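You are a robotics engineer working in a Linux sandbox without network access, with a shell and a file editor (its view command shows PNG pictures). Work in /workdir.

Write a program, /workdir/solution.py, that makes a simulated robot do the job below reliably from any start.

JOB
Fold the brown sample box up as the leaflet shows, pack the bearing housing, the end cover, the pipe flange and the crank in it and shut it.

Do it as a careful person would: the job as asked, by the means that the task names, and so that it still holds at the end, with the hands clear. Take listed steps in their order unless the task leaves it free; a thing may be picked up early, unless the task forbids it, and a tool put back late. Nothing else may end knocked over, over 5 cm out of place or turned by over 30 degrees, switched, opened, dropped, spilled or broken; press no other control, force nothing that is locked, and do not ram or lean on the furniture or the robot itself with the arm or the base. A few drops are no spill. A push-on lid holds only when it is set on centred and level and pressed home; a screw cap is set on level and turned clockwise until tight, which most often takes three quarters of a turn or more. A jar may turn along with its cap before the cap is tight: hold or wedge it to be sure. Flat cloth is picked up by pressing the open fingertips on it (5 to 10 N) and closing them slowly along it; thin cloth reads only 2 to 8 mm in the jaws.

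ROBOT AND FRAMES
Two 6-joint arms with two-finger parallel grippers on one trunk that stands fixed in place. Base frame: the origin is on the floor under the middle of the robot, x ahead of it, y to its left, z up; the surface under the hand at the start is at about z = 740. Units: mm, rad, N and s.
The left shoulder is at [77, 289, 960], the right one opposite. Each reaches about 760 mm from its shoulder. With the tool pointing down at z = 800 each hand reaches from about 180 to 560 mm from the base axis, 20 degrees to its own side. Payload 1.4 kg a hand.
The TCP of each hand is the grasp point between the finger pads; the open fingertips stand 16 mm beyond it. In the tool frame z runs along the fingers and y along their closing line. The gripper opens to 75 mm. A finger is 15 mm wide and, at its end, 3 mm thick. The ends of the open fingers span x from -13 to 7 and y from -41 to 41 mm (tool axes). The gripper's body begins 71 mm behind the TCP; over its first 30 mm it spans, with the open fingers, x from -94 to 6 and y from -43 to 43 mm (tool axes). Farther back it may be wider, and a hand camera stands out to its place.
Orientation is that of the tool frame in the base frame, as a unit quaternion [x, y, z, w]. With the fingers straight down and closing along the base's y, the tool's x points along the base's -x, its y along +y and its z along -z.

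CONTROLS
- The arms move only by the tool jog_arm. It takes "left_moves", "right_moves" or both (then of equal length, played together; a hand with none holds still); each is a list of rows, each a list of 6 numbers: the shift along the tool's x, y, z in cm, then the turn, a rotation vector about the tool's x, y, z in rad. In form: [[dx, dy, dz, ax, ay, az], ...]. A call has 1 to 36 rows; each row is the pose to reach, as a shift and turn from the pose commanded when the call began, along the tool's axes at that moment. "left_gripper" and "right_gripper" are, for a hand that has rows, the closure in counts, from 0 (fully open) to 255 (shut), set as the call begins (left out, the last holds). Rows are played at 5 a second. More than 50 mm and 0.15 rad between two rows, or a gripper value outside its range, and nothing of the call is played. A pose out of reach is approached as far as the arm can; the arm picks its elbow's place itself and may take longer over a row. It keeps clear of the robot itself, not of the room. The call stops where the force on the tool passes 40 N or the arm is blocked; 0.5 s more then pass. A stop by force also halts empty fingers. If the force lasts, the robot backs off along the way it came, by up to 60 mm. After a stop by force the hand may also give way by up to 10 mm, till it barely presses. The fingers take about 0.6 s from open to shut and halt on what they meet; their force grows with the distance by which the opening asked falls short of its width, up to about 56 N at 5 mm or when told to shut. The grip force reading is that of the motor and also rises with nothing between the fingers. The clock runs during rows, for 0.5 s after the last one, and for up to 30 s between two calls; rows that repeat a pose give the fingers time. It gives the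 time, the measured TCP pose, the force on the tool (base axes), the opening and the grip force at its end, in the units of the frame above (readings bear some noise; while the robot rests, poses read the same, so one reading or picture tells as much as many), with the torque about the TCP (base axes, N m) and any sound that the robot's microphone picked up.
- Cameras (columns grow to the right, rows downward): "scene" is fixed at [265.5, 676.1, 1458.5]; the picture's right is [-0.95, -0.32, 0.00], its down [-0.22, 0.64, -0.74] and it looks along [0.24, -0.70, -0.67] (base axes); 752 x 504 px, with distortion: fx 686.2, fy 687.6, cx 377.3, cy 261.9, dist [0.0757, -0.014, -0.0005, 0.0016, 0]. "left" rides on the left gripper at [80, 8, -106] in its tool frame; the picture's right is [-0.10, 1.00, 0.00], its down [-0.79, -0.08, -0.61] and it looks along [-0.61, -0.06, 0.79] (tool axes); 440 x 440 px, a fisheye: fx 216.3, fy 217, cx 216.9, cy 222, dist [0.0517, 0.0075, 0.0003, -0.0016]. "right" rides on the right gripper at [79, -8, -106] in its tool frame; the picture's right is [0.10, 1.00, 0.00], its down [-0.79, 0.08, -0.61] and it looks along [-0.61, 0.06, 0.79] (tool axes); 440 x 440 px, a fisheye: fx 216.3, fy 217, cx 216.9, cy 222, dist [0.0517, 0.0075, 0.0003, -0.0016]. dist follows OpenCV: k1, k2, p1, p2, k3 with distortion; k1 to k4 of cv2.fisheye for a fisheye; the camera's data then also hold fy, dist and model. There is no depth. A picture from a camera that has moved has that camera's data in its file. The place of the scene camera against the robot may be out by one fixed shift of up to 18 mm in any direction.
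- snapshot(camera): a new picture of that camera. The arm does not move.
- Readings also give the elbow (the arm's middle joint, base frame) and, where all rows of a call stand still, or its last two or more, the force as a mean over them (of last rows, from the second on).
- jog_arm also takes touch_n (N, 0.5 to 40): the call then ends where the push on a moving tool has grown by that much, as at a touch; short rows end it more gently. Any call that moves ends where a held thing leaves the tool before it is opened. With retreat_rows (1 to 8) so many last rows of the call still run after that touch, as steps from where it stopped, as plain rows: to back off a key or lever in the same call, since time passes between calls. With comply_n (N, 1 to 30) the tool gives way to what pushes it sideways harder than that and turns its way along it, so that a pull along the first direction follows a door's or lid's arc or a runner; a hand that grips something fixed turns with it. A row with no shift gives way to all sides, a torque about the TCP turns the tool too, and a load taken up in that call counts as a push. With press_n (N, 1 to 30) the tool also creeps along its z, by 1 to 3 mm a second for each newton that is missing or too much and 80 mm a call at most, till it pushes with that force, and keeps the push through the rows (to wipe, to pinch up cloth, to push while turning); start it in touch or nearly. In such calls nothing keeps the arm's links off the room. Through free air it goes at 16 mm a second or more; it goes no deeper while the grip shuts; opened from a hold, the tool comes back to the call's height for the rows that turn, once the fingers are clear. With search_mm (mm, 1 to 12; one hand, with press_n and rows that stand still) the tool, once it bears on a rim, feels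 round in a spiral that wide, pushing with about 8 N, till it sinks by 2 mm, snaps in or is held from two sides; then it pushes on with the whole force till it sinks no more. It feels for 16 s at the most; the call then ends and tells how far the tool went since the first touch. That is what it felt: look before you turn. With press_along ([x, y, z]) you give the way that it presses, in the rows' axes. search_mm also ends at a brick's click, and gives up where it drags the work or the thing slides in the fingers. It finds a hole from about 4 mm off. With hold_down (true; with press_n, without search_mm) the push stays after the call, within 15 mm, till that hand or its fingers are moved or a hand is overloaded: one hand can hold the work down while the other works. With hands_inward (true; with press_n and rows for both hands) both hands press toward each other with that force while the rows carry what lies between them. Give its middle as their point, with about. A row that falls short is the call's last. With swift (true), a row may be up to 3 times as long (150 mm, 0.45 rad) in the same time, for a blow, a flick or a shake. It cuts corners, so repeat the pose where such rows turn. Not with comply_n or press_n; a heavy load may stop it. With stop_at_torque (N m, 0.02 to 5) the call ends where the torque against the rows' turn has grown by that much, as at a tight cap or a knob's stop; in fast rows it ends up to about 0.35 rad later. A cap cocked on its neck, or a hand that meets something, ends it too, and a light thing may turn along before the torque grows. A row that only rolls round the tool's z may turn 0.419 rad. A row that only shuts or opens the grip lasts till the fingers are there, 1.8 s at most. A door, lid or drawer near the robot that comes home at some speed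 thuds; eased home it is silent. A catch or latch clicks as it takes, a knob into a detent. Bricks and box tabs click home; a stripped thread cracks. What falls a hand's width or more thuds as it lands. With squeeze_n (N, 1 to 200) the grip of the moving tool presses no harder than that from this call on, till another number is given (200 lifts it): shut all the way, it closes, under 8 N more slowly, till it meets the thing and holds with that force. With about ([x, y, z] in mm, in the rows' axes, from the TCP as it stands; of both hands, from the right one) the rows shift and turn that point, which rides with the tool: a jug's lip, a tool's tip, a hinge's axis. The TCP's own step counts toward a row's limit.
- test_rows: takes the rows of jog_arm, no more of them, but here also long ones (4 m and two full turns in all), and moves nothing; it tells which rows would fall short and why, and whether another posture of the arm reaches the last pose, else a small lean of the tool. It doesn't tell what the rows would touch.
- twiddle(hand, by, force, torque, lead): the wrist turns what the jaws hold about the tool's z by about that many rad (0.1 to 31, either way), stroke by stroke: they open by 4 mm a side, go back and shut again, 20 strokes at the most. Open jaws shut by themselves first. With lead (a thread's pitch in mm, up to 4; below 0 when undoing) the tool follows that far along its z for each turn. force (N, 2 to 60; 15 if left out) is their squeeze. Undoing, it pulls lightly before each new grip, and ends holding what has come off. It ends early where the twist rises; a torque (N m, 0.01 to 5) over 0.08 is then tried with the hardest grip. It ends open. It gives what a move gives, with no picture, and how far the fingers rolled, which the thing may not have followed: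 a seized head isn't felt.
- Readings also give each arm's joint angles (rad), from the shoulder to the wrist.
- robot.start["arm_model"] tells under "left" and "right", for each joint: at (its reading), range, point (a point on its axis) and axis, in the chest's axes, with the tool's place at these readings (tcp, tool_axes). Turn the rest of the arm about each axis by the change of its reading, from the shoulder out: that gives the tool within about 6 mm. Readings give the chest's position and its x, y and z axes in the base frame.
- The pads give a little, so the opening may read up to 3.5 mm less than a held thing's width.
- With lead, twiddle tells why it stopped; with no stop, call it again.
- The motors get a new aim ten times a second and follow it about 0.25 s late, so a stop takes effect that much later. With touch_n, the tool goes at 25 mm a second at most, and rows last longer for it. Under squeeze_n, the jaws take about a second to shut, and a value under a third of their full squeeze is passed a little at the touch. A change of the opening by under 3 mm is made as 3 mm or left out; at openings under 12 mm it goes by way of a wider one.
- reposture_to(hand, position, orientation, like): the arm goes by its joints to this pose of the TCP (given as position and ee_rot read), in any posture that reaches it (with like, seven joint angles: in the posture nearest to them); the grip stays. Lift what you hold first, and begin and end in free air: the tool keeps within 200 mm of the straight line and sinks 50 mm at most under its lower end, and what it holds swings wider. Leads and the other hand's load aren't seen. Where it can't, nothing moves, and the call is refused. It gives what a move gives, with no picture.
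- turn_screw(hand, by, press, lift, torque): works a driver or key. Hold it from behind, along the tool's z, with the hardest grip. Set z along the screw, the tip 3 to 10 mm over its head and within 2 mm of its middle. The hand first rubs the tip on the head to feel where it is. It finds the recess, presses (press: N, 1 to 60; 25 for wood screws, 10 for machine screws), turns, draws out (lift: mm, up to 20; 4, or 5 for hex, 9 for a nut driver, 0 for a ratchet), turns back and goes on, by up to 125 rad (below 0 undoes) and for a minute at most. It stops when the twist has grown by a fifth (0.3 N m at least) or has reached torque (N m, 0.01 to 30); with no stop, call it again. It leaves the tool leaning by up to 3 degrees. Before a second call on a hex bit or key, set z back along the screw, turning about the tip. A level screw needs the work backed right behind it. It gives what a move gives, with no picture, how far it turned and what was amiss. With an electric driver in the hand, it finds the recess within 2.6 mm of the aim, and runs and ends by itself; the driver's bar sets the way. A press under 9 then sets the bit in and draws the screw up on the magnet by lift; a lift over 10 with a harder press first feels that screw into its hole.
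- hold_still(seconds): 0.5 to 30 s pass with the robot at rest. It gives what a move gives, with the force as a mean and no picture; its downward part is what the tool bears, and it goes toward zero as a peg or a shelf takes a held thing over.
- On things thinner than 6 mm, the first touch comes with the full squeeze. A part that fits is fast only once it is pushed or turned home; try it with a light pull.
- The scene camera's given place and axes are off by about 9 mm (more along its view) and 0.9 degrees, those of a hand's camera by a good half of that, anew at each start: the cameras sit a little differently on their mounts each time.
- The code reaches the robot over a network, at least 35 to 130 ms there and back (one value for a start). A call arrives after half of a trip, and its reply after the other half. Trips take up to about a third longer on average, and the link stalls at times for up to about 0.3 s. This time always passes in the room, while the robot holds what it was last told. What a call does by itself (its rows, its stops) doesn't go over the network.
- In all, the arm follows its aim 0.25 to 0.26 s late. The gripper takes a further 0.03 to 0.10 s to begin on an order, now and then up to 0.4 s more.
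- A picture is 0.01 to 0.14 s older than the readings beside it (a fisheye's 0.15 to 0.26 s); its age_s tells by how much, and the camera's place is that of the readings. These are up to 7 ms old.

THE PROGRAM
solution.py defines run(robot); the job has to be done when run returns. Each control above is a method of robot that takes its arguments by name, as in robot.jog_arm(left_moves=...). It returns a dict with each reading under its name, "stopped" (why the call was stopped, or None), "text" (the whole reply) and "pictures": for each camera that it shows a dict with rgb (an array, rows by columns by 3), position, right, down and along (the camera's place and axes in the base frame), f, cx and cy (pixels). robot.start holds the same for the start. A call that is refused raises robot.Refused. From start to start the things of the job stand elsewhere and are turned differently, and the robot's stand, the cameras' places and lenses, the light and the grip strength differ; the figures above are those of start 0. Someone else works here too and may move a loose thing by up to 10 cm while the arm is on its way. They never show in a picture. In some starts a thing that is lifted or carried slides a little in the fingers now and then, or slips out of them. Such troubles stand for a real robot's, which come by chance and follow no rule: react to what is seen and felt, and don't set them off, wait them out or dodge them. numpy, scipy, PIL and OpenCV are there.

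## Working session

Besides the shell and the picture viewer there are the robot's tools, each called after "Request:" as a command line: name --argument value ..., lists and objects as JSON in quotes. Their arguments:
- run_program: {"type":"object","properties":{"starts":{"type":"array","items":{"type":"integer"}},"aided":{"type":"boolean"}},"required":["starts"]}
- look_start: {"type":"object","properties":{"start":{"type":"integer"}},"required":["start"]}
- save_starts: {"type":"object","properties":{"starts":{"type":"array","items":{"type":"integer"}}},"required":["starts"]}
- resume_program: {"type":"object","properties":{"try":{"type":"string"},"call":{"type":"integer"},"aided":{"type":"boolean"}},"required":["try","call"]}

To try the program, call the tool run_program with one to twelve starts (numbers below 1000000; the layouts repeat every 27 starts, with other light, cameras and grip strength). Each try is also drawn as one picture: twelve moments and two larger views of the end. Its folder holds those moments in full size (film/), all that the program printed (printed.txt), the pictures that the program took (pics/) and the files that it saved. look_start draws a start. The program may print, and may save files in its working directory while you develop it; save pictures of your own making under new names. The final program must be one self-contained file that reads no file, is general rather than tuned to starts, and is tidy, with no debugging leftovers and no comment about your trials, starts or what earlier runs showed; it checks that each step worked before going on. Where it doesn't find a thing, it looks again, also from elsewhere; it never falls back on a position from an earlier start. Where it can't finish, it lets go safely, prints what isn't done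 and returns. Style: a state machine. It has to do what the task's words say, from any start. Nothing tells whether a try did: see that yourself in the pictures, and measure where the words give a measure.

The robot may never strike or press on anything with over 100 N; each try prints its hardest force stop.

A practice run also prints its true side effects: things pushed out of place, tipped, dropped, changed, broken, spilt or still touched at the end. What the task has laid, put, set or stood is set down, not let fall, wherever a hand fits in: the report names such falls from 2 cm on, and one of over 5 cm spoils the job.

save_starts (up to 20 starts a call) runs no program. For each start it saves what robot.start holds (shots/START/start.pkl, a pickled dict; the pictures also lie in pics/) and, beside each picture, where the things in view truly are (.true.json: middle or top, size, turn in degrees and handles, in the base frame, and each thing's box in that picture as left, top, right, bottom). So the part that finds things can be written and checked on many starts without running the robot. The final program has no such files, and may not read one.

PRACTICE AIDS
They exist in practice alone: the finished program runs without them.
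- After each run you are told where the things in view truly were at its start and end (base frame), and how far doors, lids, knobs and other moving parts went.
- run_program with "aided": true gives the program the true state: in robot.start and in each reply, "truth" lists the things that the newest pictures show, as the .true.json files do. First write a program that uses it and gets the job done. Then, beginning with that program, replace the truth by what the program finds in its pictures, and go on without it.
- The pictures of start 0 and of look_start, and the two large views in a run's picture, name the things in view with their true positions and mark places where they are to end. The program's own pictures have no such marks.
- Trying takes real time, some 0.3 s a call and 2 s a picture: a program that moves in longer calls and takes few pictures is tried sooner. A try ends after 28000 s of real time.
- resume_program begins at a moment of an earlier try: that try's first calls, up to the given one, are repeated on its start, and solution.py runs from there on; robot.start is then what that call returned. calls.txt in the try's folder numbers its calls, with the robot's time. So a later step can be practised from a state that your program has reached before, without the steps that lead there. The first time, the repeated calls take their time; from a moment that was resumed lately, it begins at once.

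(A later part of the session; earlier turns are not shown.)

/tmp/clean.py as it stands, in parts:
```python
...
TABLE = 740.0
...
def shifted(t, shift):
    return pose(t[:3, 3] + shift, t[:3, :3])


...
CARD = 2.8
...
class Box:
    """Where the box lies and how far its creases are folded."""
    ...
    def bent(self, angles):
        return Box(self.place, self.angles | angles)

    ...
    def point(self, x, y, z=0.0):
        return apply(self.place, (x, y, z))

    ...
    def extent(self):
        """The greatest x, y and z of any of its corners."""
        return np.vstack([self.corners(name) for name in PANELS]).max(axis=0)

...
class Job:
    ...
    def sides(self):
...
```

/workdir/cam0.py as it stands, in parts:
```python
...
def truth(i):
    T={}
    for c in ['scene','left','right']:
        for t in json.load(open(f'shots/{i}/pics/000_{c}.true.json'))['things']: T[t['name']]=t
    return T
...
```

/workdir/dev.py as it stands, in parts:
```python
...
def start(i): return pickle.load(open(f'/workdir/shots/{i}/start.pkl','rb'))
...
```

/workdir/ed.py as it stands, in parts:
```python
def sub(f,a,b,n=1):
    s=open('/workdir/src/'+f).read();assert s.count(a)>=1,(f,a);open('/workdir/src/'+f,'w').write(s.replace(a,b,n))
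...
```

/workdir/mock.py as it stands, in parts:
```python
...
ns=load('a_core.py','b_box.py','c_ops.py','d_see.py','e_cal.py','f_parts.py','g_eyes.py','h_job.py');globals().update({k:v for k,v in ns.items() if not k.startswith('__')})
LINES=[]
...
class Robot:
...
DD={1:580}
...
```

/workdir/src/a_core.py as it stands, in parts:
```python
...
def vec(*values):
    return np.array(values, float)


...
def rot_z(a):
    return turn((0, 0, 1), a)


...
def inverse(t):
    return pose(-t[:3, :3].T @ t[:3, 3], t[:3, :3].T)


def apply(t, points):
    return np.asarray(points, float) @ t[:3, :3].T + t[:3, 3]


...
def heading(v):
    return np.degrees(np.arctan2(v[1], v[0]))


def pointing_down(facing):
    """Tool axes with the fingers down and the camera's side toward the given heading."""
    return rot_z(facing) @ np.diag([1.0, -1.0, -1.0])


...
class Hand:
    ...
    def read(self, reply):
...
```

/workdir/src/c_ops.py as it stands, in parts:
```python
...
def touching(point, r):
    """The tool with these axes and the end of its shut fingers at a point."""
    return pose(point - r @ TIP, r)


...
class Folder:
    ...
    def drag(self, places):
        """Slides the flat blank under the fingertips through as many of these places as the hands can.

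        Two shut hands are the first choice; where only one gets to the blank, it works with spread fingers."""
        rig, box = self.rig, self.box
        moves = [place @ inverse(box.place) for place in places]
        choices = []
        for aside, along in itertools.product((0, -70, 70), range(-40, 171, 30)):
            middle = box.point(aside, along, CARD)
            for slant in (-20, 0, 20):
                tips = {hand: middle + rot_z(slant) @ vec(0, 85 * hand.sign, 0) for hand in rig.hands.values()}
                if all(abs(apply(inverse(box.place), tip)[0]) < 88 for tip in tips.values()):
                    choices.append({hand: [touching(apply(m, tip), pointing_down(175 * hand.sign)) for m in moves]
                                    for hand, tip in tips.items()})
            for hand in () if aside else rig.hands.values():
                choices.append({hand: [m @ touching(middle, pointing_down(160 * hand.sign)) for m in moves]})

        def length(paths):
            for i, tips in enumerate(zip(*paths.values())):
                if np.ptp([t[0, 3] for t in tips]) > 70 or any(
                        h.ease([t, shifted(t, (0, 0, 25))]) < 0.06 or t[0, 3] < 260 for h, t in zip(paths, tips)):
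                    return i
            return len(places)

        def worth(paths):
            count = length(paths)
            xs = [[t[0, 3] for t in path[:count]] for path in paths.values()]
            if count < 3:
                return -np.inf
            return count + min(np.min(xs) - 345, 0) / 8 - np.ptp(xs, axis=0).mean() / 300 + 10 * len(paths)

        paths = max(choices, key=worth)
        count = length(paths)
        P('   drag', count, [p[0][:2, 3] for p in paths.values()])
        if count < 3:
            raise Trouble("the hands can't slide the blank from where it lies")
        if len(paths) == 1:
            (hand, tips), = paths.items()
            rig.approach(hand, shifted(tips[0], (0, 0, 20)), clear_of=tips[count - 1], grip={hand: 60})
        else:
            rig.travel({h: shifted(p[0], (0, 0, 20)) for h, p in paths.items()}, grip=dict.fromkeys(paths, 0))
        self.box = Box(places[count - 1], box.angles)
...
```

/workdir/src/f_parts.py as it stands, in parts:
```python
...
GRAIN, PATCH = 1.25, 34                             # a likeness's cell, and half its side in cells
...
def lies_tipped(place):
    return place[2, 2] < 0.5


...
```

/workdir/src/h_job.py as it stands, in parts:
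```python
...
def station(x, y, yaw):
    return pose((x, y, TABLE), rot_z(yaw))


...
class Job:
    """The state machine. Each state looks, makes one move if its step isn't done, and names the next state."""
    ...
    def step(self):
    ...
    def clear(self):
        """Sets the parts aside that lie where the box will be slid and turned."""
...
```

```bash
cd /workdir; cat src/f_parts.py src/g_eyes.py; cat mock.py mockall.sh
```

```text
# ---------------------------------------------------------------- seeing the parts

PLATE, BOSS = 7.5, 22.0                             # heights of a part's plate and of its boss
GRAIN, PATCH = 1.25, 34                             # a likeness's cell, and half its side in cells


def circle(radius, centre=(0, 0), count=20):
    angles = np.linspace(0, 360, count, endpoint=False)
    return np.c_[cosd(angles), sind(angles)] * radius + centre


def lies_tipped(place):
    return place[2, 2] < 0.5


class Part:
    """A plate with bolt holes and a round boss; period is the turn after which it looks the same.

    A part that can lie on its side has a taper: the slope of the plate's edge that it then rests on."""

    def __init__(self, name, outline, holes, boss, diameter, bore, period, taper=None):
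        self.name, self.outline, self.holes = name, np.array(outline, float), np.array(holes, float)
        self.boss, self.diameter, self.bore, self.period = vec(boss, 0, 0), diameter, bore, period
        self.tipped = []
        for side in (1, -1) if taper else ():
            r = rot_y(taper) @ rot_x(90 * side)
            self.tipped.append(pose((0, side * BOSS / 2, -(self.outline @ r[2, :2]).min()), r))

    def handle(self, place):
        """The point of its boss where the pads take it."""
        return apply(place, self.boss + (0, 0, BOSS / 2 if lies_tipped(place) else BOSS - 2.5))

    def likeness(self, attitude, slant):
        """Its shading on the plane of an upright part's plate, where each mm of height shows shifted by slant."""
        image, boss = np.zeros((4 * PATCH + 2, 4 * PATCH + 2), np.float32), circle(self.diameter / 2, self.boss[:2])

        def paint(points, heights, shade):
            points = apply(attitude, np.vstack([np.insert(points, 2, z, axis=1) for z in heights]))
            points = points[:, :2] + slant * (points[:, 2:] - PLATE)
            cv2.fillConvexPoly(image, cv2.convexHull(np.int32((points / GRAIN + PATCH + 0.25) * 16)), shade, shift=3)

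        if lies_tipped(attitude):
            paint(self.outline, (0, PLATE), -0.1)
            paint(boss, (PLATE, BOSS), 0.1)
            paint(boss[(boss - self.boss[:2]) @ attitude[2, :2] > 6], (PLATE, BOSS), 0.9)
            paint(self.outline[self.outline @ attitude[2, :2] > 0], (0, PLATE), 1.0)
        else:
            paint(self.outline, (0, PLATE), -0.45)
            paint(self.outline, (PLATE,), 0.68)
            for hole in self.holes:
                paint(circle(2.2, hole), (PLATE,), -0.1)
            paint(boss, (PLATE, BOSS), 0.35)
            paint(boss, (BOSS,), 1.0)
            if self.bore:
                paint(circle(self.bore / 2, self.boss[:2]), (BOSS,), 0.15)
        return detail(cv2.resize(image, None, fx=0.5, fy=0.5, interpolation=cv2.INTER_AREA), 1.25)


PARTS = (
    Part("bearing housing", circle(24), circle(20, count=3), 0, 34, 22, 120),
    Part("end cover", symmetric([(20, -22.5), (22.5, -20), (22.5, 20), (20, 22.5)]),
         symmetric([(17, -17), (17, 17)]), 0, 32, 0, 90),
    Part("pipe flange", symmetric([(3, -21.5), (32.5, -4), (32.5, 4), (3, 21.5)]),
         symmetric([(22.5, 0)]), 0, 28, 16, 180),
    Part("crank", [(-31.5, -11), (-27, -15), (31.5, -9), (31.5, 9), (-27, 15), (-31.5, 11)],
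         [(23, 0)], -15, 27, 14, 360, taper=6),
)


def detail(image, blur):
    return cv2.GaussianBlur(image, (0, 0), blur) - cv2.GaussianBlur(image, (0, 0), 8)


def bare_light(view):
    """The picture's brightness, with the card and the gripper painted over in the tone of the table around them."""
    card = cv2.dilate(view.card, np.ones((3, 3))) > 0.5
    bare, table = view.valid * ~card, view.valid * ~ndimage.binary_fill_holes(card)

    def spread(image):
        return cv2.GaussianBlur(image, (0, 0), 12) + 1e-3 * image.mean()

    return np.where(bare > 0, view.light, spread(view.light * table) / spread(table)), bare


def spot_parts(view, tipped=False, most=14):
    """What stands out from the table like a part: (how alike, part, place) for each part at each such spot.

    With tipped, it also looks for parts that lie on their sides."""
    light, bare = bare_light(view)
    flat, eye = view.mapped(light, PLATE), view.camera[:3, 3]
    surround = cv2.medianBlur(np.uint8(np.clip((flat - 3) * 90, 0, 255)), 25) / 90 + 3
    blobs = cv2.GaussianBlur(np.float32(flat - surround), (0, 0), 2.2)
    sought = ((view.mapped(cv2.erode(bare, np.ones((3, 3))), PLATE) > 0.99) & (MAP_X > 160) & (blobs > 0.03)
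              & (np.hypot(MAP_X - eye[0], MAP_Y - eye[1]) < 1.5 * (eye[2] - TABLE)))
    peaks = np.argwhere(sought & (blobs == ndimage.maximum_filter(blobs, 11)))
    steps = np.arange(-PATCH - 18, PATCH + 19) * GRAIN
    found = []
    for row, column in sorted(peaks, key=lambda peak: -blobs[tuple(peak)])[:most]:
        spot = vec(MAP_X[row, column], MAP_Y[row, column], TABLE + PLATE)
        grid = spot + np.dstack([*np.meshgrid(steps, steps), np.zeros((len(steps),) * 2)])
        patch = detail(sample(light, view.project(grid)), 0.5)
        slant = (spot - eye)[:2] / (eye[2] - TABLE - BOSS)
        for part in PARTS:
            matches = []
            for rest, yaw in itertools.product([np.eye(4)] + part.tipped * tipped, range(0, part.period, 15)):
                attitude = pose(rotation=rot_z(yaw)) @ rest
                scores = cv2.matchTemplate(patch, part.likeness(attitude, slant), cv2.TM_CCOEFF_NORMED)
                _, alike, _, cell = cv2.minMaxLoc(scores)
                matches.append((alike, part, shifted(attitude, (*grid[cell[1] + PATCH, cell[0] + PATCH, :2], TABLE))))
            found.append(max(matches, key=lambda match: match[0]))
    return found


def identify(found, least=0.6):
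    """The places of the parts, the most alike first: each part once, and no two at one spot."""
    places = {}
    for alike, part, place in sorted(found, key=lambda entry: -entry[0]):
        if alike > least and part not in places and all(gap(place, other)[0] > 35 for other in places.values()):
            places[part] = place
    return places


# ---------------------------------------------------------------- looking

WOBBLE = (1.5, 0.3)                                 # what a calibrated camera may still be off (mm, degrees)
UNCALIBRATED = (15.0, 5.0)
# Where the left hand looks over the table from: its fingertips (x, y, height) and its camera's heading.
OUTLOOKS = ((330, 170, 170, 170), (330, 340, 170, 180), (440, 250, 150, 120), (260, 240, 170, 205),
            (440, 300, 150, 230))


class Eyes:
    """Takes the hands' cameras to where they see a thing, and tells what they saw."""

    def __init__(self, rig):
        self.rig = rig
        self.sightings, self.touches, self.latest, self.limit = [], [], [], None

    def snap(self, *hands):
        """A view from each of these hands, once the arms have come to rest."""
        self.rig.settle()
        return [View(self.rig.call("snapshot", camera=hand.name)["pictures"][hand.name], hand) for hand in hands]

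    def views(self, stances):
        """Pictures from these poses, or from as near below them as the arms get."""
        targets = {}
        for hand, stance in stances.items():
            q = hand.above(shifted(stance, (0, 0, -50)), apply(stance, TIP)[2] - TABLE)
            if q is None:
                raise Trouble(f"the {hand.name} hand can't look from {stance[:3, 3].round()}")
            targets[hand] = hand.true_pose(q)
        self.rig.travel(targets, grip=dict.fromkeys(targets, 0), squeeze_n=200)
        return self.snap(*targets)

    def outlook(self, index):
        return self.views({hand: hand.stance(*OUTLOOKS[index]) for hand in self.rig.hands.values()})

    def find_blank(self):
        """Roughly where the flat blank lies, before the arms are calibrated."""
        for index in range(len(OUTLOOKS)):
            views, found = self.outlook(index), []
            for first in (0, 180):
                for view in views:
                    view.settle()
                rough = locate(Box(pose((420, 0, TABLE))), views, range(first, first + 180, 6), 400)
                found.append(align(rough, views, {}, UNCALIBRATED, (20, 14, 9, 6, 4, 3, 3)))
            box, share = max(found, key=lambda entry: entry[1])
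            if share > 0.75:
                return box
        raise Trouble("the flat blank isn't to be seen")

    def calibrate(self, box, tolerance):
        """Learns how far the arms' readings are off, by looking at the blank from many poses."""
        rig, sightings = self.rig, []
        side = float(np.clip(box.point(0, 65)[1], -50, 50))
        for hand in rig.hands.values():
            for stance in CALIBRATION_POSES:
                target = shifted(hand.stance(*stance), (0, side, 0))
                if hand.ease([target]) > 0.05:
                    rig.approach(hand, target, clear_of=hand.stance(0, -90, 0))
                    view, = self.snap(hand)
                    seen, share = align(locate(box, [view], range(-12, 13, 4), 150), [view], {}, UNCALIBRATED,
                                        (20, 14, 9, 6, 4, 3, 3))
                    if share > 0.75:
                        sightings.append((view, inverse(seen.place) @ view.camera))
            if sum(view.hand is hand for view, _ in sightings) < 5:
                raise Trouble(f"the {hand.name} camera got too few clear views of the blank")
        place, misfit = calibrate(sightings, [])
        P('   cal', len(sightings), misfit)
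        if misfit > tolerance:
            raise Trouble("the views of the blank disagree")
        self.sightings, self.limit = sightings, free_depth([view for view, _ in sightings])
        return Box(place)

    def feel(self, box):
        """Learns how far down the fingertips are, by touching the blank with them."""
        rig = self.rig
        spots = [box.point(x, y, CARD) for x in (-70, 0, 70) for y in range(-130, 261, 30)]
        for hand in rig.hands.values():
            spots.sort(key=lambda point: np.hypot(point[0] - 385, point[1] - 80 * hand.sign))
            targets = (touching(spot, pointing_down(160 * hand.sign)) for spot in spots)
            target = next((t for t in targets if hand.ease([t, shifted(t, (0, 0, 40))]) > 0.1), None)
            if target is not None:
                rig.approach(hand, shifted(target, (0, 0, 20)))
                rig.move({hand: [target, hand.pressing(target, vec(0, 0, -7))]}, step=8, rest=2)
                P('   touch', apply(hand.pose, TIP) - apply(target, TIP), hand.push())
                self.touches.append((hand, hand.q.copy()))
                rig.move({hand: shifted(target, (0, 0, 30))})
        calibrate(self.sightings, self.touches)
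        P('   after', [apply(h.true_pose(q), TIP) for h, q in self.touches])

    def look(self, box, hoped, focus):
        """The box as it is now; hoped holds the angles that the last move should have left."""
        for attempt in range(3):
            x, y, _ = box.point(0, focus)
            x, y = np.clip(x, 310, 400) - 30 * attempt, np.clip(y, -130, 130)
            views = self.views({hand: hand.stance(x, hand.sign * y + 175 + 25 * attempt, 170, 172 - 20 * attempt)
                                for hand in self.rig.hands.values()})
            for wide in (False, True):
                seen, share = measure(box, hoped, views, wide)
                if share > 0.55:
                    self.latest = views
                    return seen
        raise Trouble("the box isn't to be made out")

    def saw_metal(self, point):
        """Whether the last look at the box showed something other than card around a point in it."""
        ring = point + np.insert(circle(9), 2, 0, axis=1)
        P('    metal', [round(float(sample(v.valid * (1 - v.card), v.project(ring)).mean()), 2) for v in self.latest])
        return any(sample(view.valid * (1 - view.card), view.project(ring)).mean() > 0.6 for view in self.latest)

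    def find_parts(self, wanted):
        """Looks over the table, from more and more places, till it has seen these parts; one may have tipped over."""
        views, found = [], []
        for index in range(len(OUTLOOKS) + 1):
            last = index == len(OUTLOOKS)
            fresh = views if last else self.outlook(index)
            found += [entry for view in fresh for entry in spot_parts(view, tipped=last)]
            places = {part: place for part, place in identify(found, 0.65).items() if part in wanted}
            if len(places) == len(wanted):
                break
            views = views + fresh
        return places

    def close_look(self, hand, part, place):
        """Where a part is, seen from just above where it was thought to be; None if it isn't near there."""
        outward = unit((place[:3, 3] - hand.chain.shoulder) * (1, 1, 0))
        stances = [touching(place[:3, 3] - back * outward + (0, 0, 90), pointing_down(heading(-outward)) @ rot_y(-lean))
                   for back, lean in ((-25, 0), (10, 12), (30, 18), (60, 30), (100, 35), (150, 35))]
        stances += [touching(place[:3, 3] + (beyond, 0, 90), pointing_down(facing * hand.sign))
                    for beyond in (0, 40, 80, 120) for facing in (180, 135, 225, 100, 260)]
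        stance = next((s for s in stances if hand.ease([s]) > 0.08 and clear_of_leaflet(s, self.limit)), None)
        if stance is None:
            raise Trouble(f"the {part.name} is out of reach")
        self.rig.approach(hand, stance, grip={hand: 0}, squeeze_n=200)
        found = spot_parts(*self.snap(hand), tipped=lies_tipped(place))
        there = [entry for entry in found if gap(entry[2], place)[0] < 25]
        return (identify(there, 0.45) | identify(found, 0.62)).get(part)
from dev import *
from cam0 import truth
import traceback,time
ns=load('a_core.py','b_box.py','c_ops.py','d_see.py','e_cal.py','f_parts.py','g_eyes.py','h_job.py');globals().update({k:v for k,v in ns.items() if not k.startswith('__')})
LINES=[]
ns['MODE']={};ns['REP']=lambda *a,**k:None;ns['P']=lambda *a,**k:LINES.append(' '.join(map(str,a)));ns['print']=lambda *a:None
class Robot:
    class Refused(Exception): pass
def call(self,control,**k):
    self.n=getattr(self,'n',0)+1
    self.t=getattr(self,'t',0)+(0.5+0.2*max(len(k.get(h+'_moves',[])) for h in SIDES) if control=='jog_arm' else k.get('seconds',0.2))
    for h in self.hands.values():
        h.q=h.sent_q.copy();h.reading=h.sent.copy();h.width=75*(1-h.closure/255)
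        if k.get('squeeze_n')==25: h.width=28
        elif h.load: h.width=28
        elif k.get("squeeze_n") in (8,13): h.width=35
    return {'stopped':None}
Rig.call=call
_play=Rig.play
def play(self,rows,o):
    _play(self,rows,o)
    for h in self.hands.values(): h.q=h.sent_q.copy();h.reading=h.sent.copy()
Rig.play=play
Hand.push=lambda self,p=None:0
ns["traceback"]=traceback
DD={1:580}
def sim(i):
    T=truth(i);r=Robot();r.start=start(i);j=Job(r);t=T['brown sample box'];b0=Box(station(*t['centre'][:2],t['yaw']))
    places={p:station(*T[p.name]['centre'][:2],T[p.name]['yaw']) for p in PARTS if p.name in T}
    e=j.eyes;e.snap=lambda *h:[None]*len(h)
    def fb():
        for k in range(len(OUTLOOKS)): e.outlook(k)
        return b0
    e.find_blank=fb;e.saw_metal=lambda p:True
    def cal(b,tolerance):
        e.limit=DD.get(i,max(660,b.extent()[0]+25));side=float(np.clip(b.point(0,65)[1],-50,50))
        for h in j.rig.hands.values():
            for s in CALIBRATION_POSES:
                t=shifted(h.stance(*s),(0,side,0))
                if h.ease([t])>0.05: j.rig.approach(h,t,clear_of=h.stance(0,-90,0))
                else: LINES.append(f'skip {s}')
        return b
    e.calibrate=cal;ns['calibrate']=lambda *a:None
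    ns['measure']=lambda box,hoped,views,wide:(box.bent(hoped),1)
    ns['spot_parts']=lambda v:[(0.9,p,pl) for p,pl in places.items()]
    mv=j.packer.move
    def move(h,p,*a):
        places[p]=mv(h,p,*a);return places[p]
    j.packer.move=move
    LINES.clear()
    try: j.run()
    except Exception: LINES.append(traceback.format_exc())
    tr=[l for l in LINES if not l.startswith('   ')]
    print(i,j.state,list(j.passes.values()),j.rig.n,round(j.rig.t),sorted(set(tr))[:4])
    if len(sys.argv)==2: print('\n'.join(LINES))
for i in map(int,sys.argv[1:]): sim(i)
cd /workdir; export OMP_NUM_THREADS=1 OPENBLAS_NUM_THREADS=1; (python3 mock.py 0 1 2 3 4 5 6 7 8 9 10 11 12 13 > v/m1.txt 2>&1 & python3 mock.py 14 15 16 17 18 19 20 21 22 23 24 25 26 > v/m2.txt 2>&1; wait); cat v/m1.txt v/m2.txt | cut -c1-230; echo mock done
```

```bash
cd /workdir; cat ed.py; cat > /tmp/e1.py <<'EOF'
from ed import *
sub('src/c_ops.py', '''        choices = []
        for aside, along in itertools.product((0, -70, 70), range(-40, 171, 30)):
            middle = box.point(aside, along, CARD)
            for slant in (-20, 0, 20):
                tips = {hand: middle + rot_z(slant) @ vec(0, 85 * hand.sign, 0) for hand in rig.hands.values()}
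                if all(abs(apply(inverse(box.place), tip)[0]) < 88 for tip in tips.values()):
                    choices.append({hand: [touching(apply(m, tip), pointing_down(175 * hand.sign)) for m in moves]
                                    for hand, tip in tips.items()})
            for hand in () if aside else rig.hands.values():
                choices.append({hand: [m @ touching(middle, pointing_down(160 * hand.sign)) for m in moves]})
''', '''
        def choices(asides):
            for aside, along in itertools.product(asides, range(-40, 171, 30)):
                middle = box.point(aside, along, CARD)
                for slant in (-20, 0, 20):
                    tips = {hand: middle + rot_z(slant) @ vec(0, 85 * hand.sign, 0) for hand in rig.hands.values()}
                    if all(abs(apply(inverse(box.place), tip)[0]) < 88 for tip in tips.values()):
                        yield {hand: [touching(apply(m, tip), pointing_down(175 * hand.sign)) for m in moves]
                               for hand, tip in tips.items()}
                for hand in rig.hands.values():
                    yield {hand: [m @ touching(middle, pointing_down(160 * hand.sign)) for m in moves]}
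''')
sub('src/c_ops.py', '''        paths = max(choices, key=worth)
        count = length(paths)
''', '''        paths = max(choices((0,)), key=worth)
        if length(paths) < 3:
            paths = max(choices((-70, -40, 40, 70)), key=worth)
        count = length(paths)
''')
EOF
PYTHONPATH=/workdir python3 /tmp/e1.py; sed -i "s/ns\['spot_parts'\]=lambda v:/ns['spot_parts']=lambda v,tipped=False:/" mock.py; cat dev.py; cat cam0.py | head -30; ls; grep -n "free_depth" -A22 src/d_see.py | head -60
```

```text
def sub(f,a,b,n=1):
    s=open('/workdir/src/'+f).read();assert s.count(a)>=1,(f,a);open('/workdir/src/'+f,'w').write(s.replace(a,b,n))
def between(f,a,b,new):
    s=open('/workdir/src/'+f).read();i=s.index(a);j=s.index(b,i) if b else len(s);open('/workdir/src/'+f,'w').write(s[:i]+new+s[j:])
import os
import sys,glob,pickle,json,os
sys.path.insert(0,'/workdir')
import numpy as np,cv2
np.set_printoptions(precision=2,suppress=True,linewidth=220)
def load(*names):
    ns={}
    exec(compile(''.join(open(os.environ.get('SRC','/workdir/src')+'/'+n).read() for n in names).replace('if height < -9','if False'),'joined','exec'),ns)
    return ns
def loadpic(f):
    p=json.load(open(f.replace('.png','.json')));p['rgb']=cv2.imread(f)[...,::-1].copy();return p
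def start(i): return pickle.load(open(f'/workdir/shots/{i}/start.pkl','rb'))
def rundir(n): return glob.glob(f'/workdir/runs/{n:03d}_*')[0]
def views_of(ns,d):
    """list of (View, record) from a run dir"""
    import copy
    st=start(0);out=[]
    for r in pickle.load(open(d+'/views.pkl','rb')):
        h=ns['Hand'](r['hand'],st);h.__dict__.update(r['state']);p=dict(r['pic']);p['rgb']=cv2.imdecode(p['rgb'],1)
        v=ns['View'](p,h);v.rgb=p['rgb'];out.append((v,r))
    return out
import numpy as np,cv2,pickle,json
from scipy.spatial.transform import Rotation as Rot
def project(p,P,pos=None,R=None):
    if R is None: R=np.array([p['right'],p['down'],p['along']])
    if pos is None: pos=np.array(p['position'])
    Q=(np.asarray(P,float)-pos)@R.T
    d=p['dist']
    if p['model']=='fisheye':
        r=np.hypot(Q[...,0],Q[...,1])+1e-9; th=np.arctan2(r,Q[...,2]); t2=th*th
        s=th*(1+t2*(d[0]+t2*(d[1]+t2*(d[2]+t2*d[3]))))/r
        x,y=Q[...,0]*s,Q[...,1]*s
    else:
        a,b=Q[...,0]/Q[...,2],Q[...,1]/Q[...,2]; r2=a*a+b*b
        k=1+r2*(d[0]+r2*(d[1]+r2*d[4]))
        x=a*k+2*d[2]*a*b+d[3]*(r2+2*a*a); y=b*k+d[2]*(r2+2*b*b)+2*d[3]*a*b
    return np.stack([p['f']*x+p['cx'],p['fy']*y+p['cy']],-1)
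def truth(i):
    T={}
    for c in ['scene','left','right']:
        for t in json.load(open(f'shots/{i}/pics/000_{c}.true.json'))['things']: T[t['name']]=t
    return T
def rect(p,c,yaw,s=3,z=742.7,xr=(-160,160),yr=(-190,320),**k):
    xs=np.arange(xr[0],xr[1],1/s);ys=np.arange(yr[1],yr[0],-1/s)
    X,Y=np.meshgrid(xs,ys);a=np.radians(yaw)
    P=np.stack([c[0]+X*np.cos(a)-Y*np.sin(a),c[1]+X*np.sin(a)+Y*np.cos(a),X*0+z],-1)
    uv=project(p,P,**k).astype(np.float32)
    return cv2.remap(p['rgb'][...,::-1],uv[...,0],uv[...,1],cv2.INTER_CUBIC)
__pycache__
all.sh
cam0.py
cl.sh
d.sh
dev.py
ed.py
ex.sh
final.sh
fit0.py
fr.sh
geo0.py
geo1.py
kin0.py
kin1.py
kin2.py
last.sh
lg.py
lint.py
mk.sh
mock.py
mockall.sh
mont.py
pics
runs
shots
sm.sh
sol_079.py
sol_084.py
solution.py
src
src_076
src_077
src_078
src_079
src_082
src_084
src_ctx10
src_ctx11
src_ctx8
src_ctx9
st0.py
st1.py
st2.py
start0
stiff.py
t2.sh
t_T.py
t_body.py
t_cl.py
t_cover.py
t_crop.py
t_curl.py
t_ear.py
t_ear2.py
t_ear3.py
t_elbow.py
t_flat.py
t_inbox.py
t_jump.py
t_lid.py
t_lift.py
t_meas.py
t_parts.py
t_parts2.py
t_pick.py
t_reach.py
t_rep.py
t_roll.py
t_show.py
t_show2.py
t_tilt.py
t_wing.py
t_x.py
tr.py
v
273:def free_depth(views):
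274-    """The x at which something white, such as the leaflet, begins beyond the box."""
275-    white, seen = np.zeros_like(MAP_X), np.zeros_like(MAP_X)
276-    lane = (np.abs(MAP_Y) < 280) & (MAP_X > 480)
277-    for view in views:
278-        valid, light = view.mapped(view.valid) > 0.99, view.mapped(view.light)
279-        table = valid & (view.mapped(view.card) < 0.5) & (np.abs(MAP_Y) < 400) & (np.abs(MAP_X - 450) < 110)
280-        if table.sum() > 500:
281-            white += valid & (light > np.median(light[table]) + 0.4) & (view.mapped(view.card) < 0.5)
282-            seen += valid
283-    solid = ndimage.binary_opening(lane & (white > 0.6 * seen) & (seen > 1), np.ones((15, 5)))
284-    return float(MAP_X[solid].min(initial=800))Traceback (most recent call last):
  File "/tmp/e1.py", line 2, in <module>
    sub('src/c_ops.py', '''        choices = []
    ~~~^^^^^^^^^^^^^^^^^^^^^^^^^^^^^^^^^^^^^^^^
            for aside, along in itertools.product((0, -70, 70), range(-40, 171, 30)):
            ^^^^^^^^^^^^^^^^^^^^^^^^^^^^^^^^^^^^^^^^^^^^^^^^^^^^^^^^^^^^^^^^^^^^^^^^^
    ...<18 lines>...
                        yield {hand: [m @ touching(middle, pointing_down(160 * hand.sign)) for m in moves]}
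                        ^^^^^^^^^^^^^^^^^^^^^^^^^^^^^^^^^^^^^^^^^^^^^^^^^^^^^^^^^^^^^^^^^^^^^^^^^^^^^^^^^^^
    ''')
    ^^^^
  File "/workdir/ed.py", line 2, in sub
    s=open('/workdir/src/'+f).read();assert s.count(a)>=1,(f,a);open('/workdir/src/'+f,'w').write(s.replace(a,b,n))
      ~~~~^^^^^^^^^^^^^^^^^^^
FileNotFoundError: [Errno 2] No such file or directory: '/workdir/src/src/c_ops.py'
```

```bash
cd /workdir; sed -i "s#'src/c_ops.py'#'c_ops.py'#" /tmp/e1.py; PYTHONPATH=/workdir python3 /tmp/e1.py; nproc
cat > t_drag.py <<'EOF'
import sys
args=sys.argv[1:];sys.argv=sys.argv[:1]
exec(open('mock.py').read())
rng=np.random.default_rng(int(args[0]))
def one(i,dx,dy,da,lim):
    T=truth(i);r=Robot();r.start=start(i);j=Job(r);t=T['brown sample box'];b0=Box(station(t['centre'][0]+dx,t['centre'][1]+dy,t['yaw']+da))
    e=j.eyes;e.snap=lambda *h:[None]*len(h);e.feel=lambda b:None
    e.limit=DD.get(i,max(lim,b0.extent()[0]+10));j.folder.box=b0
    ns['measure']=lambda box,hoped,views,wide:(box.bent(hoped),1)
    j.state='lay_out';LINES.clear();n=0
    while j.state=='lay_out' and n<12:
        j.step();n+=1
    tr=[l for l in LINES if not l.startswith('   ')]
    print(i,b0.place[:2,3].round(),round(heading(b0.place[:,0])),round(e.limit),j.state,n,[l[3:].split('[')[0] for l in LINES if l.startswith('   drag')][:6],sorted(set(tr))[:2],flush=True)
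for i in map(int,args[2:]):
    for k in range(int(args[1])):
        one(i,*rng.uniform(-1,1,3)*(25,25,8),rng.choice([650,680,710,800]))
EOF
export OMP_NUM_THREADS=1 OPENBLAS_NUM_THREADS=1
python3 - <<'EOF'
import sys;sys.path.insert(0,'/workdir')
import os;os.chdir('/workdir')
from cam0 import truth
for i in range(27):
    t=truth(i)['brown sample box'];print(i,t['centre'][:2],t['yaw'])
EOF
time timeout 500 python3 t_drag.py 0 10 0
```

```text
2
0 [490.0, -25.0] -12.0
1 [361.0, -174.0] -20.0
2 [379.0, -55.0] -94.0
3 [411.0, -25.0] -83.0
4 [488.0, -46.0] -24.0
5 [319.0, -66.0] -91.0
6 [494.0, -42.0] 58.0
7 [342.0, -35.0] -104.0
8 [366.0, -108.0] -91.0
9 [519.0, -143.0] 63.0
10 [296.0, 13.0] -103.0
11 [524.0, -36.0] 128.0
12 [539.0, 55.0] 56.0
13 [493.0, 14.0] 89.0
14 [368.0, -121.0] -108.0
15 [459.0, -69.0] 64.0
16 [458.0, -85.0] -67.0
17 [446.0, -44.0] 68.0
18 [402.0, 18.0] -117.0
19 [493.0, 70.0] 107.0
20 [368.0, 31.0] -109.0
21 [527.0, -146.0] 122.0
22 [431.0, 56.0] -108.0
23 [334.0, -22.0] -91.0
24 [413.0, 43.0] -75.0
25 [359.0, 62.0] -77.0
26 [412.0, -19.0] -68.0
0 [497. -37.] -19 703 sides 2 ['drag 13 '] []
0 [506.  -4.] -10 680 sides 3 ['drag 7 ', 'drag 13 '] []
0 [501. -23.] -5 680 sides 3 ['drag 7 ', 'drag 13 '] []
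0 [465.  -7.] -19 800 sides 3 ['drag 8 ', 'drag 13 '] []
0 [501. -41.] -6 660 sides 3 ['drag 7 ', 'drag 13 '] []
0 [480. -29.] -20 710 sides 3 ['drag 8 ', 'drag 13 '] []
0 [471. -16.] -10 680 sides 3 ['drag 7 ', 'drag 13 '] []
0 [484.  -0.] -4 710 sides 4 ['drag 4 ', 'drag 9 ', 'drag 13 '] []
0 [499. -17.] -9 710 sides 3 ['drag 7 ', 'drag 13 '] []
0 [472. -14.] -12 680 sides 3 ['drag 7 ', 'drag 13 '] []
real	0m27.972s
user	0m27.875s
sys	0m0.084s
```

```bash
cd /workdir; export OMP_NUM_THREADS=1 OPENBLAS_NUM_THREADS=1; (timeout 550 python3 t_drag.py 1 5 $(seq 0 13) > v/d1.txt 2>&1 & timeout 550 python3 t_drag.py 2 5 $(seq 14 26) > v/d2.txt 2>&1; wait); cat v/d1.txt v/d2.txt | grep -v " sides [123] .*\[\]$" | cut -c1-200; wc -l v/d1.txt v/d2.txt; cat t_rep.py; ls runs | tail -14
```

```text
1 [ 350. -175.] -12 580 sides 4 ['drag 6 ', 'drag 9 ', 'drag 13 '] []
1 [ 372. -172.] -24 580 sides 4 ['drag 5 ', 'drag 8 ', 'drag 13 '] []
1 [ 344. -151.] -20 580 sides 4 ['drag 5 ', 'drag 8 ', 'drag 13 '] []
1 [ 367. -160.] -18 580 sides 4 ['drag 5 ', 'drag 8 ', 'drag 13 '] []
5 [313. -75.] -88 650 sides 6 ['drag 3 ', 'drag 4 ', 'drag 5 ', 'drag 8 ', 'drag 13 '] []
5 [313. -55.] -89 650 sides 6 ['drag 3 ', 'drag 4 ', 'drag 5 ', 'drag 8 ', 'drag 13 '] []
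7 [322. -50.] -107 650 sides 5 ['drag 4 ', 'drag 5 ', 'drag 7 ', 'drag 13 '] []
25 [336.  72.] -80 650 sides 5 ['drag 4 ', 'drag 5 ', 'drag 7 ', 'drag 13 '] []
  70 v/d1.txt
  65 v/d2.txt
 135 total
"""views from the pics of a clean run (uncalibrated)"""
import json,cv2,numpy as np,importlib.util,sys,pickle,glob
def load(path='/tmp/clean.py'):
    sp=importlib.util.spec_from_file_location('S',path);S=importlib.util.module_from_spec(sp);sp.loader.exec_module(S);return S
def seats(S):
    st=pickle.load(open(sorted(glob.glob('/workdir/shots/0/start.pkl'))[0],'rb'));out={}
    for n in S.SIDES:
        h=S.Hand(n,st);out[n]=S.View(st['pictures'][n],h).seat
    return out,st
def view(S,run,name,seat):
    j=json.load(open(f'/workdir/runs/{run}/pics/{name}.json'));j['rgb']=cv2.imread(f'/workdir/runs/{run}/pics/{name}.png')[...,::-1]
    cam=S.pose(j['position'],S.orthonormal(np.transpose([j['right'],j['down'],j['along']])))
    class H: q=travel=backlash=np.zeros(6);mount=np.eye(4);reading=cam@S.inverse(seat[name.split('_')[1]]);true_pose=lambda s,q:s.reading
    return S.View(j,H())
if __name__=='__main__':
    S=load();seat,st=seats(S);np.set_printoptions(precision=0,suppress=True)
    for n in sys.argv[2:]:
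        v=view(S,sys.argv[1],n,seat);f=S.spot_parts(v)
        print(n,'tip',S.apply(v.hand.reading,S.TIP),[(round(a,2),p.name[:5],tuple(int(x) for x in pl[:2,3])) for a,p,pl in sorted(f,key=lambda e:-e[0])[:9]])
def cview(S,run,name,seat,hands):
    j=json.load(open(f'/workdir/runs/{run}/pics/{name}.json'));j['rgb']=cv2.imread(f'/workdir/runs/{run}/pics/{name}.png')[...,::-1]
    cam=S.pose(j['position'],S.orthonormal(np.transpose([j['right'],j['down'],j['along']])));n=name.split('_')[1];h=hands[n]
    h.reading=cam@S.inverse(seat[n]);h.q=h.chain.solve(h.reading,h.chain.guess(h.reading));return S.View(j,h)
082_start237
083_start229
084_start238
084_start239
084_start240
084_start241
084_start242
084_start243
084_start244
084_start245
084_start246
084_start247
084_start248
084_start249
```

```bash
cd /workdir; cat src/x_dev.py; cat runs/084_start247/printed.txt | head -20; sed -n 95,140p runs/084_start247/calls.txt | cut -c1-200
```

```text
import pickle, traceback, time, glob, copy
np.set_printoptions(precision=1,suppress=True,linewidth=220)
LOG=[];VIEWS=[];OUT=open('dbg.txt','w');G={};T0=time.time()
def P(*a,**k): print(*a,file=OUT,**k);OUT.flush()
FRICTION=np.array([0.5,0.8,0.8,0.1,0.1,0.1])
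def _push(self,point=TIP): return np.linalg.lstsq(self.lever(self.q,point)/FRICTION[:,None],STIFFNESS*(self.sent_q-self.q)/FRICTION,rcond=None)[0]
Hand.push=_push
_call=Rig.call
def tname(n): return n.replace('brown sample box','').replace('lid wing','wing').replace('lid flap','flap').strip() or 'box'
def call(self,control,**k):
    G['g']=self;err=None
    try: r=_call(self,control,**k)
    except Stopped as e: err=e;r=G['reply']
    except Exception as e:
        P('   REFUSED',control,str(e)[:300]);raise
    self.truth=getattr(self,'truth',{})
    if 'truth' in r:
        self.fresh={tname(t['name']):t for t in r['truth']};self.truth.update(self.fresh)
    if 'clock' in r: self.last=r
    if r.get('stopped'): P('   STOP',len(LOG)+1,r['stopped'][:200])
    for key,v in r.items():
        if ('sound' in key or 'heard' in key or 'microphone' in key) and v: P('   SOUND',key,v)
    LOG.append(dict(name=control,args=k,r={a:b for a,b in r.items() if a!='pictures'},q={h.name:h.q.copy() for h in self.hands.values()},sent={h.name:h.sent_q.copy() for h in self.hands.values()},travel={h.name:h.travel.copy() for h in self.hands.values()}))
    if err: raise err
    return r
Rig.call=call
_play=Rig.play
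def play(self,rows,options):
    _play(self,rows,options);LOG[-1]['sent']={h.name:h.sent_q.copy() for h in self.hands.values()}
Rig.play=play
_read=Hand.read
def _rd(self,reply): G['reply']=reply;_read(self,reply)
Hand.read=_rd
_vinit=View.__init__
def vinit(self,picture,hand):
    _vinit(self,picture,hand);g=G['g']
    pic=dict(picture);pic['rgb']=cv2.imencode('.png',np.ascontiguousarray(picture['rgb']))[1]
    VIEWS.append(dict(call=len(LOG),pic=pic,hand=hand.name,state={k:copy.deepcopy(v) for k,v in hand.__dict__.items() if k not in('chain','load')},truth=copy.deepcopy(g.truth),fresh=copy.deepcopy(getattr(g,'fresh',{})),tag=G.get('tag')))
View.__init__=vinit
SHORT={'left side':'LS','right side':'RS','left front ear':'LF','right front ear':'RF','left back ear':'LB','right back ear':'RB','front wall':'F','wall top':'T','inner wall':'I','back wall':'B','lid':'L','left wing':'LW','right wing':'RW','flap':'FL'}
def truebox(truth,fresh):
    b=truth['box'];A=[(0,0)];Bp=[b['centre'][:2]]
    for n,p in PANELS.items():
        if n in fresh and p.parent=='base': A.append(p.hinge[:2,3]);Bp.append(fresh[n]['pivot'][:2])
    A,Bp=np.array(A,float),np.array(Bp,float);yaw=b['yaw']
    if len(A)>2:
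        a,c=A-A.mean(0),Bp-Bp.mean(0);yaw=np.degrees(np.arctan2((a[:,0]*c[:,1]-a[:,1]*c[:,0]).sum(),(a*c).sum()))
    r=rot_z(yaw);o=Bp.mean(0)-r[:2,:2]@A.mean(0)
    return Box(pose((*o,740),r),{n:truth[n]['now'] for n in SHORT if n in truth})
def save():
    pickle.dump(LOG,open('log.pkl','wb'));pickle.dump(VIEWS,open('views.pkl','wb'))
    pickle.dump(STATES,open('states.pkl','wb'))
STATES={};MODE=dict(fix=False,stop=None,resume=None)
def REP(hand,tag,point=TIP):
    j=G.get('job');b=j.folder.box if j else None
    p=apply(hand.pose,point);f=hand.push(point)
    if b is not None: p=apply(inverse(b.place),p);f=b.place[:3,:3].T@f
    P('     ',len(LOG)+G.get('base',0),hand.name[0],tag,p,'F',f,'w',round(hand.width,1))
def fmt(b): return f'({b.place[0,3]:.0f},{b.place[1,3]:.0f},{heading(b.place[:,0]):.1f}) '+' '.join(f'{SHORT[n]}{b.angles[n]:.0f}' for n in SHORT if abs(b.angles[n])>1.5)
_measure=measure
def measure(box,hoped,views,wide):
    t=time.process_time();r=_measure(box,hoped,views,wide)
    VIEWS[-1].setdefault('measure',[]).append(dict(place=box.place,angles=box.angles,hoped=dict(hoped),wide=wide,n=len(views),out=(r[0].place,r[0].angles,r[1])))
    P(f'    measure wide={wide} share {r[1]:.2f} {time.process_time()-t:.1f}s');return r
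_look=Eyes.look
def look(self,box,hoped,focus):
    g=self.rig
    try: seen=_look(self,box,hoped,focus)
    except Trouble as e:
        if not(MODE['fix'] and 'box' in g.truth and 'made out' in str(e)): raise
        seen=None
    if seen: P('    seen',fmt(seen))
    if 'box' in g.truth:
        t=truebox(g.truth,g.fresh);j=G['job']
        if seen and not any(v>5 for v in t.angles.values()): j.gauge=seen.place@inverse(t.place)
        t.place=getattr(j,'gauge',np.eye(4))@t.place;P('    true',fmt(t))
        if seen:
            d={SHORT[n]:round(seen.angles[n]-t.angles[n]) for n in SHORT if abs(seen.angles[n]-t.angles[n])>7 and n not in FRONT[1:]}
            e=gap(seen.place,t.place)
            if d or e[0]>4 or e[1]>1.5: P('    OFF',d,np.round(e,1))
        if MODE['fix']:
            if not seen or e[0]>12 or e[1]>4: P('    FIXED ALL');return t
            big={n:t.angles[n] for n in SHORT if abs(seen.angles[n]-t.angles[n])>9}
            if big: P('    FIXED',list(big));seen=seen.bent(big)
    return seen
Eyes.look=look
_cal=Eyes.calibrate
def cal(self,box,tolerance):
    P('    rough',fmt(box));r=_cal(self,box,tolerance);P('    cal',fmt(r),'limit',self.limit)
    if 'box' in self.rig.truth: P('    true',fmt(truebox(self.rig.truth,self.rig.fresh)))
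    return r
Eyes.calibrate=cal
_cl=Eyes.close_look
def cl(self,hand,part,place):
    r=_cl(self,hand,part,place);t=self.rig.truth.get(part.name)
    P('    part',part.name,'far',place[:2,3],'close',None if r is None else (r[:2,3],round(heading(r[:,0]))),'true',t and (t['centre'],t['yaw']));return r
Eyes.close_look=cl
def freeze(j):
    return copy.deepcopy(dict(clock=getattr(j.rig,'last',{}).get('clock',0),state=j.state,passes=j.passes,places={p.name:v for p,v in j.places.items()},packed={p.name:v for p,v in j.packed.items()},seen=j.seen,
        box=j.folder.box and (j.folder.box.place,j.folder.box.angles),hoped=j.folder.hoped,limit=j.eyes.limit,headroom=j.rig.headroom,truth=getattr(j.rig,'truth',{}),
        hands={n:{k:v for k,v in h.__dict__.items() if k not in('chain','load')} for n,h in j.rig.hands.items()},
        extra={k:v for k,v in j.__dict__.items() if k not in('rig','eyes','folder','packer','state','passes','places','packed','seen')},
        start={k:v for k,v in G['start'].items() if k!='pictures'}))
def thaw(robot,s):
    class R: start=s['start']
    j=Job(R);j.rig.robot=robot;by={p.name:p for p in PARTS};G['start']=s['start']
    j.state,j.seen=s['state'],s['seen'];j.passes.update(s['passes']);j.passes[j.state]-=1
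    j.places={by[k]:v for k,v in s['places'].items()};j.packed={by[k]:v for k,v in s['packed'].items()}
    j.folder.box=s['box'] and Box(*s['box']);j.folder.hoped=s['hoped'];j.eyes.limit=s['limit'];j.rig.headroom=s['headroom'];j.rig.truth=s['truth']
    for n,h in j.rig.hands.items(): h.__dict__.update(s['hands'][n])
    j.__dict__.update(s['extra']);return j
class Halt(Exception): pass
_step=Job.step
def step(self):
    n=len(LOG)+G.get('base',0);G['tag']=self.state;STATES.setdefault(n,freeze(self))
    if MODE['stop'] and MODE['stop'](self): raise Halt()
    P(f"{n} t={getattr(self.rig,'last',{}).get('clock',0):.0f} {self.state} #{self.passes[self.state]}");_step(self);save()
Job.step=step
for _n in('lift','seat_ears','sweep','curl','tuck_ear','roll_in','raise_lid','lower_lid','press_lid'):
    def _w(f,n):
        def w(self,*a,**k):
            P('   >',n,*[x.name if isinstance(x,Hand) else x for x in a if isinstance(x,(Hand,str))]);return f(self,*a,**k)
        return w
    setattr(Folder,_n,_w(getattr(Folder,_n),_n))
def run(robot):
    if MODE['resume']:
        q=np.array(robot.start['left_joint angles']+robot.start['right_joint angles']);q=q[[0,1,3,4,5,6,7,8,10,11,12,13]]
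        C=[(np.abs(np.r_[s['hands']['left']['q'],s['hands']['right']['q']]-q).max()+1e-3*abs(s.get('clock',robot.start['clock'])-robot.start['clock']),d,n,s) for d,n in MODE['resume'] for s in [pickle.load(open(f'/workdir/runs/{d}/states.pkl','rb'))[n]]]
        e,d,n,s=min(C,key=lambda c:c[0]);P('resume',d,n,round(e,3));G['base']=n;j=thaw(robot,s)
    else: G['start']=robot.start;j=Job(robot)
    G['job']=j
    try: MODE.get('main',Job.run)(j)
    except Halt: P('halted')
    except Exception: P(traceback.format_exc());print(traceback.format_exc()[-300:])
    P('END',j.state,list(j.passes.values()),'calls',len(LOG),'clock',j.rig.last['clock'],'real',round(time.time()-T0));save()
clear: the crank isn't in the fingers
clear: stopped in row 4 (right hand): the held thing left the tool; the commanded pose is now the measured one
flap: stopped in row 6 (left hand): the force on the tool passed its limit at 40 N (the readings are from after the stop); the commanded pose is now the measured one
pack: the crank isn't to be seen
Not done: packing the parts, shutting the lid
95 148.0 s jog_arm
96 150.8 s jog_arm
97 152.2 s hold_still
98 152.3 s snapshot
99 154.3 s jog_arm
100 155.7 s jog_arm
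101 158.7 s jog_arm
102 159.9 s jog_arm
103 161.9 s jog_arm
104 163.4 s jog_arm
105 164.3 s jog_arm
106 165.9 s jog_arm
107 168.9 s jog_arm
108 170.3 s hold_still
109 170.4 s snapshot
110 174.1 s jog_arm
111 175.5 s jog_arm
112 178.7 s jog_arm
113 179.9 s jog_arm
114 183.0 s jog_arm
115 184.4 s jog_arm
116 185.3 s jog_arm
117 186.9 s jog_arm
118 189.0 s jog_arm
119 190.4 s hold_still
120 190.5 s snapshot
121 193.4 s jog_arm
122 194.8 s jog_arm
123 197.8 s jog_arm
124 199.0 s jog_arm
125 201.2 s jog_arm
126 202.0 s jog_arm
127 202.8 s jog_arm
128 203.8 s jog_arm
129 205.0 s jog_arm
130 205.8 s reposture_to
131 206.6 s reposture_to
132 208.7 s jog_arm
133 210.1 s hold_still
134 210.2 s snapshot
135 210.3 s snapshot
136 213.7 s jog_arm
137 215.1 s hold_still
138 215.2 s snapshot
139 215.3 s snapshot
140 219.9 s jog_arm
```

Request:
save_starts --starts '[247]'

```text
shots/247: start.pkl, pics/000_scene.true.json, pics/000_right.true.json, pics/000_left.true.json
```

```bash
cd /workdir; cat > /tmp/e2.py <<'EOF'
from ed import *
sub('f_parts.py', '''                matches.append((alike, part, shifted(attitude, (*grid[cell[1] + PATCH, cell[0] + PATCH, :2], TABLE))))
''', '''                place = shifted(attitude, (*grid[cell[1] + PATCH, cell[0] + PATCH, :2], TABLE))
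                matches.append((alike - 0.04 * lies_tipped(place), part, place))
''')
sub('f_parts.py', '''    With tipped, it also looks for parts that lie on their sides."""''', '''    With tipped, it also looks for parts that lie on their sides; their plain shapes have to match more closely."""''')
EOF
PYTHONPATH=/workdir python3 /tmp/e2.py; ./final.sh /tmp/clean.py
./all.sh "_run=run
def run(robot):
    class R:
        start={**pickle.load(open('/workdir/shots/247/start.pkl','rb')),**robot.start}
        def __getattr__(s,n): return getattr(robot,n)
    _run(R())"; tail -8 solution.py
```

```text
undefined set()
unused globals [] []
1993 lines
    except Exception: P(traceback.format_exc());print(traceback.format_exc()[-300:])
    P('END',j.state,list(j.passes.values()),'calls',len(LOG),'clock',j.rig.last['clock'],'real',round(time.time()-T0));save()
_run=run
def run(robot):
    class R:
        start={**pickle.load(open('/workdir/shots/247/start.pkl','rb')),**robot.start}
        def __getattr__(s,n): return getattr(robot,n)
    _run(R())
```

Request:
resume_program --try "084_start247" --call 132 --aided true

```text
start 247: the program ran to its end; ended at 960 s after 391 calls; force stops 0; side effects: crank was let fall 4 cm into its place; picture: runs/086_start247/film.png
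truly, at the start (base frame, mm): brown sample box middle [488.0, -46.0, 741.0], turned -24.0 degrees; bearing housing middle [601.0, 327.0, 751.0], turned 164.0 degrees; brown sample box inside top [489.0, -44.0, 743.0], turned -24.0 degrees; end cover middle [389.0, 234.0, 751.0], turned -32.0 degrees; pipe flange middle [494.0, -272.0, 752.0], turned 156.0 degrees; crank middle [348.0, -251.0, 751.0], turned 153.0 degrees; brown sample box left front ear middle [342.0, -86.0, 741.0], turned to 0.0 degrees (shut 90.0, open 0.0); brown sample box inner wall middle [430.0, -174.0, 741.0], turned to 0.0 degrees (shut 90.0, open 0.0); brown sample box wall top middle [439.0, -154.0, 741.0], turned to 0.0 degrees (shut 90.0, open 0.0); brown sample box front wall middle [448.0, -133.0, 741.0], turned to -0.0 degrees (shut 90.0, open 0.0); brown sample box left side middle [383.0, 3.0, 741.0], turned to 0.0 degrees (shut 90.0, open 0.0); brown sample box left back ear middle [423.0, 89.0, 741.0], turned to 0.0 degrees (shut 90.0, open 0.0); brown sample box left lid wing middle [470.0, 171.0, 741.0], turned to 0.0 degrees (shut 90.0, open 0.0); brown sample box right front ear middle [553.0, -182.0, 741.0], turned to 0.0 degrees (shut 90.0, open 0.0); brown sample box back wall middle [528.0, 42.0, 741.0], turned to -0.0 degrees (shut 90.0, open 0.0); brown sample box right side middle [594.0, -94.0, 741.0], turned to 0.0 degrees (shut 90.0, open 0.0)
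truly, at the end (base frame, mm): brown sample box middle [488.0, -46.0, 742.0], turned -24.0 degrees; bearing housing middle [495.0, 383.0, 751.0], turned 134.0 degrees; brown sample box inside top [489.0, -44.0, 743.0], turned -24.0 degrees; end cover middle [398.0, 383.0, 751.0], turned -2.0 degrees; pipe flange middle [389.0, -392.0, 752.0], turned -130.0 degrees; crank middle [365.0, -323.0, 752.0], turned -171.0 degrees; brown sample box inner wall middle [430.0, -174.0, 742.0], turned to -0.0 degrees (shut 90.0, open 0.0); brown sample box left lid wing middle [470.0, 171.0, 742.0], turned to 0.0 degrees (shut 90.0, open 0.0); brown sample box wall top middle [439.0, -154.0, 742.0], turned to -0.0 degrees (shut 90.0, open 0.0); brown sample box front wall middle [448.0, -133.0, 742.0], turned to 0.0 degrees (shut 90.0, open 0.0); brown sample box left front ear middle [342.0, -86.0, 742.0], turned to 0.0 degrees (shut 90.0, open 0.0); brown sample box left back ear middle [422.0, 89.0, 742.0], turned to 0.1 degrees (shut 90.0, open 0.0); brown sample box right front ear middle [553.0, -182.0, 742.0], turned to 0.0 degrees (shut 90.0, open 0.0); brown sample box lid flap middle [602.0, 204.0, 741.0], turned to -0.0 degrees (shut 90.0, open 0.0); brown sample box left side middle [383.0, 3.0, 742.0], turned to 0.1 degrees (shut 90.0, open 0.0); brown sample box lid middle [566.0, 125.0, 742.0], turned to -0.0 degrees (shut 90.0, open 0.0)
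truly, parts that move: brown sample box left front ear turns from 90 (shut) to 0 (open) degrees: 0 at the start, 0 to 0 on the way, 0 at the end; brown sample box inner wall turns from 90 (shut) to 0 (open) degrees: 0 at the start, 0 to 0 on the way, -0 at the end; brown sample box wall top turns from 90 (shut) to 0 (open) degrees: 0 at the start, 0 to 0 on the way, -0 at the end; brown sample box front wall turns from 90 (shut) to 0 (open) degrees: -0 at the start, -0 to -0 on the way, 0 at the end; brown sample box left side turns from 90 (shut) to 0 (open) degrees: 0 at the start, 0 to 0.1 on the way, 0.1 at the end; brown sample box left back ear turns from 90 (shut) to 0 (open) degrees: 0 at the start, 0 to 0.1 on the way, 0.1 at the end; brown sample box left lid wing turns from 90 (shut) to 0 (open) degrees: 0 at the start, 0 to 0 on the way, 0 at the end; brown sample box right front ear turns from 90 (shut) to 0 (open) degrees: 0 at the start, 0 to 0 on the way, 0 at the end
clear: can't multiply sequence by non-int of type 'numpy.bool'
Not done: making room, laying the blank out, raising the sides, tucking the ears in, rolling the front wall in, creasing the flap, setting the flap, creasing the wings, raising the back wall, packing the parts, shutting the lid
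```

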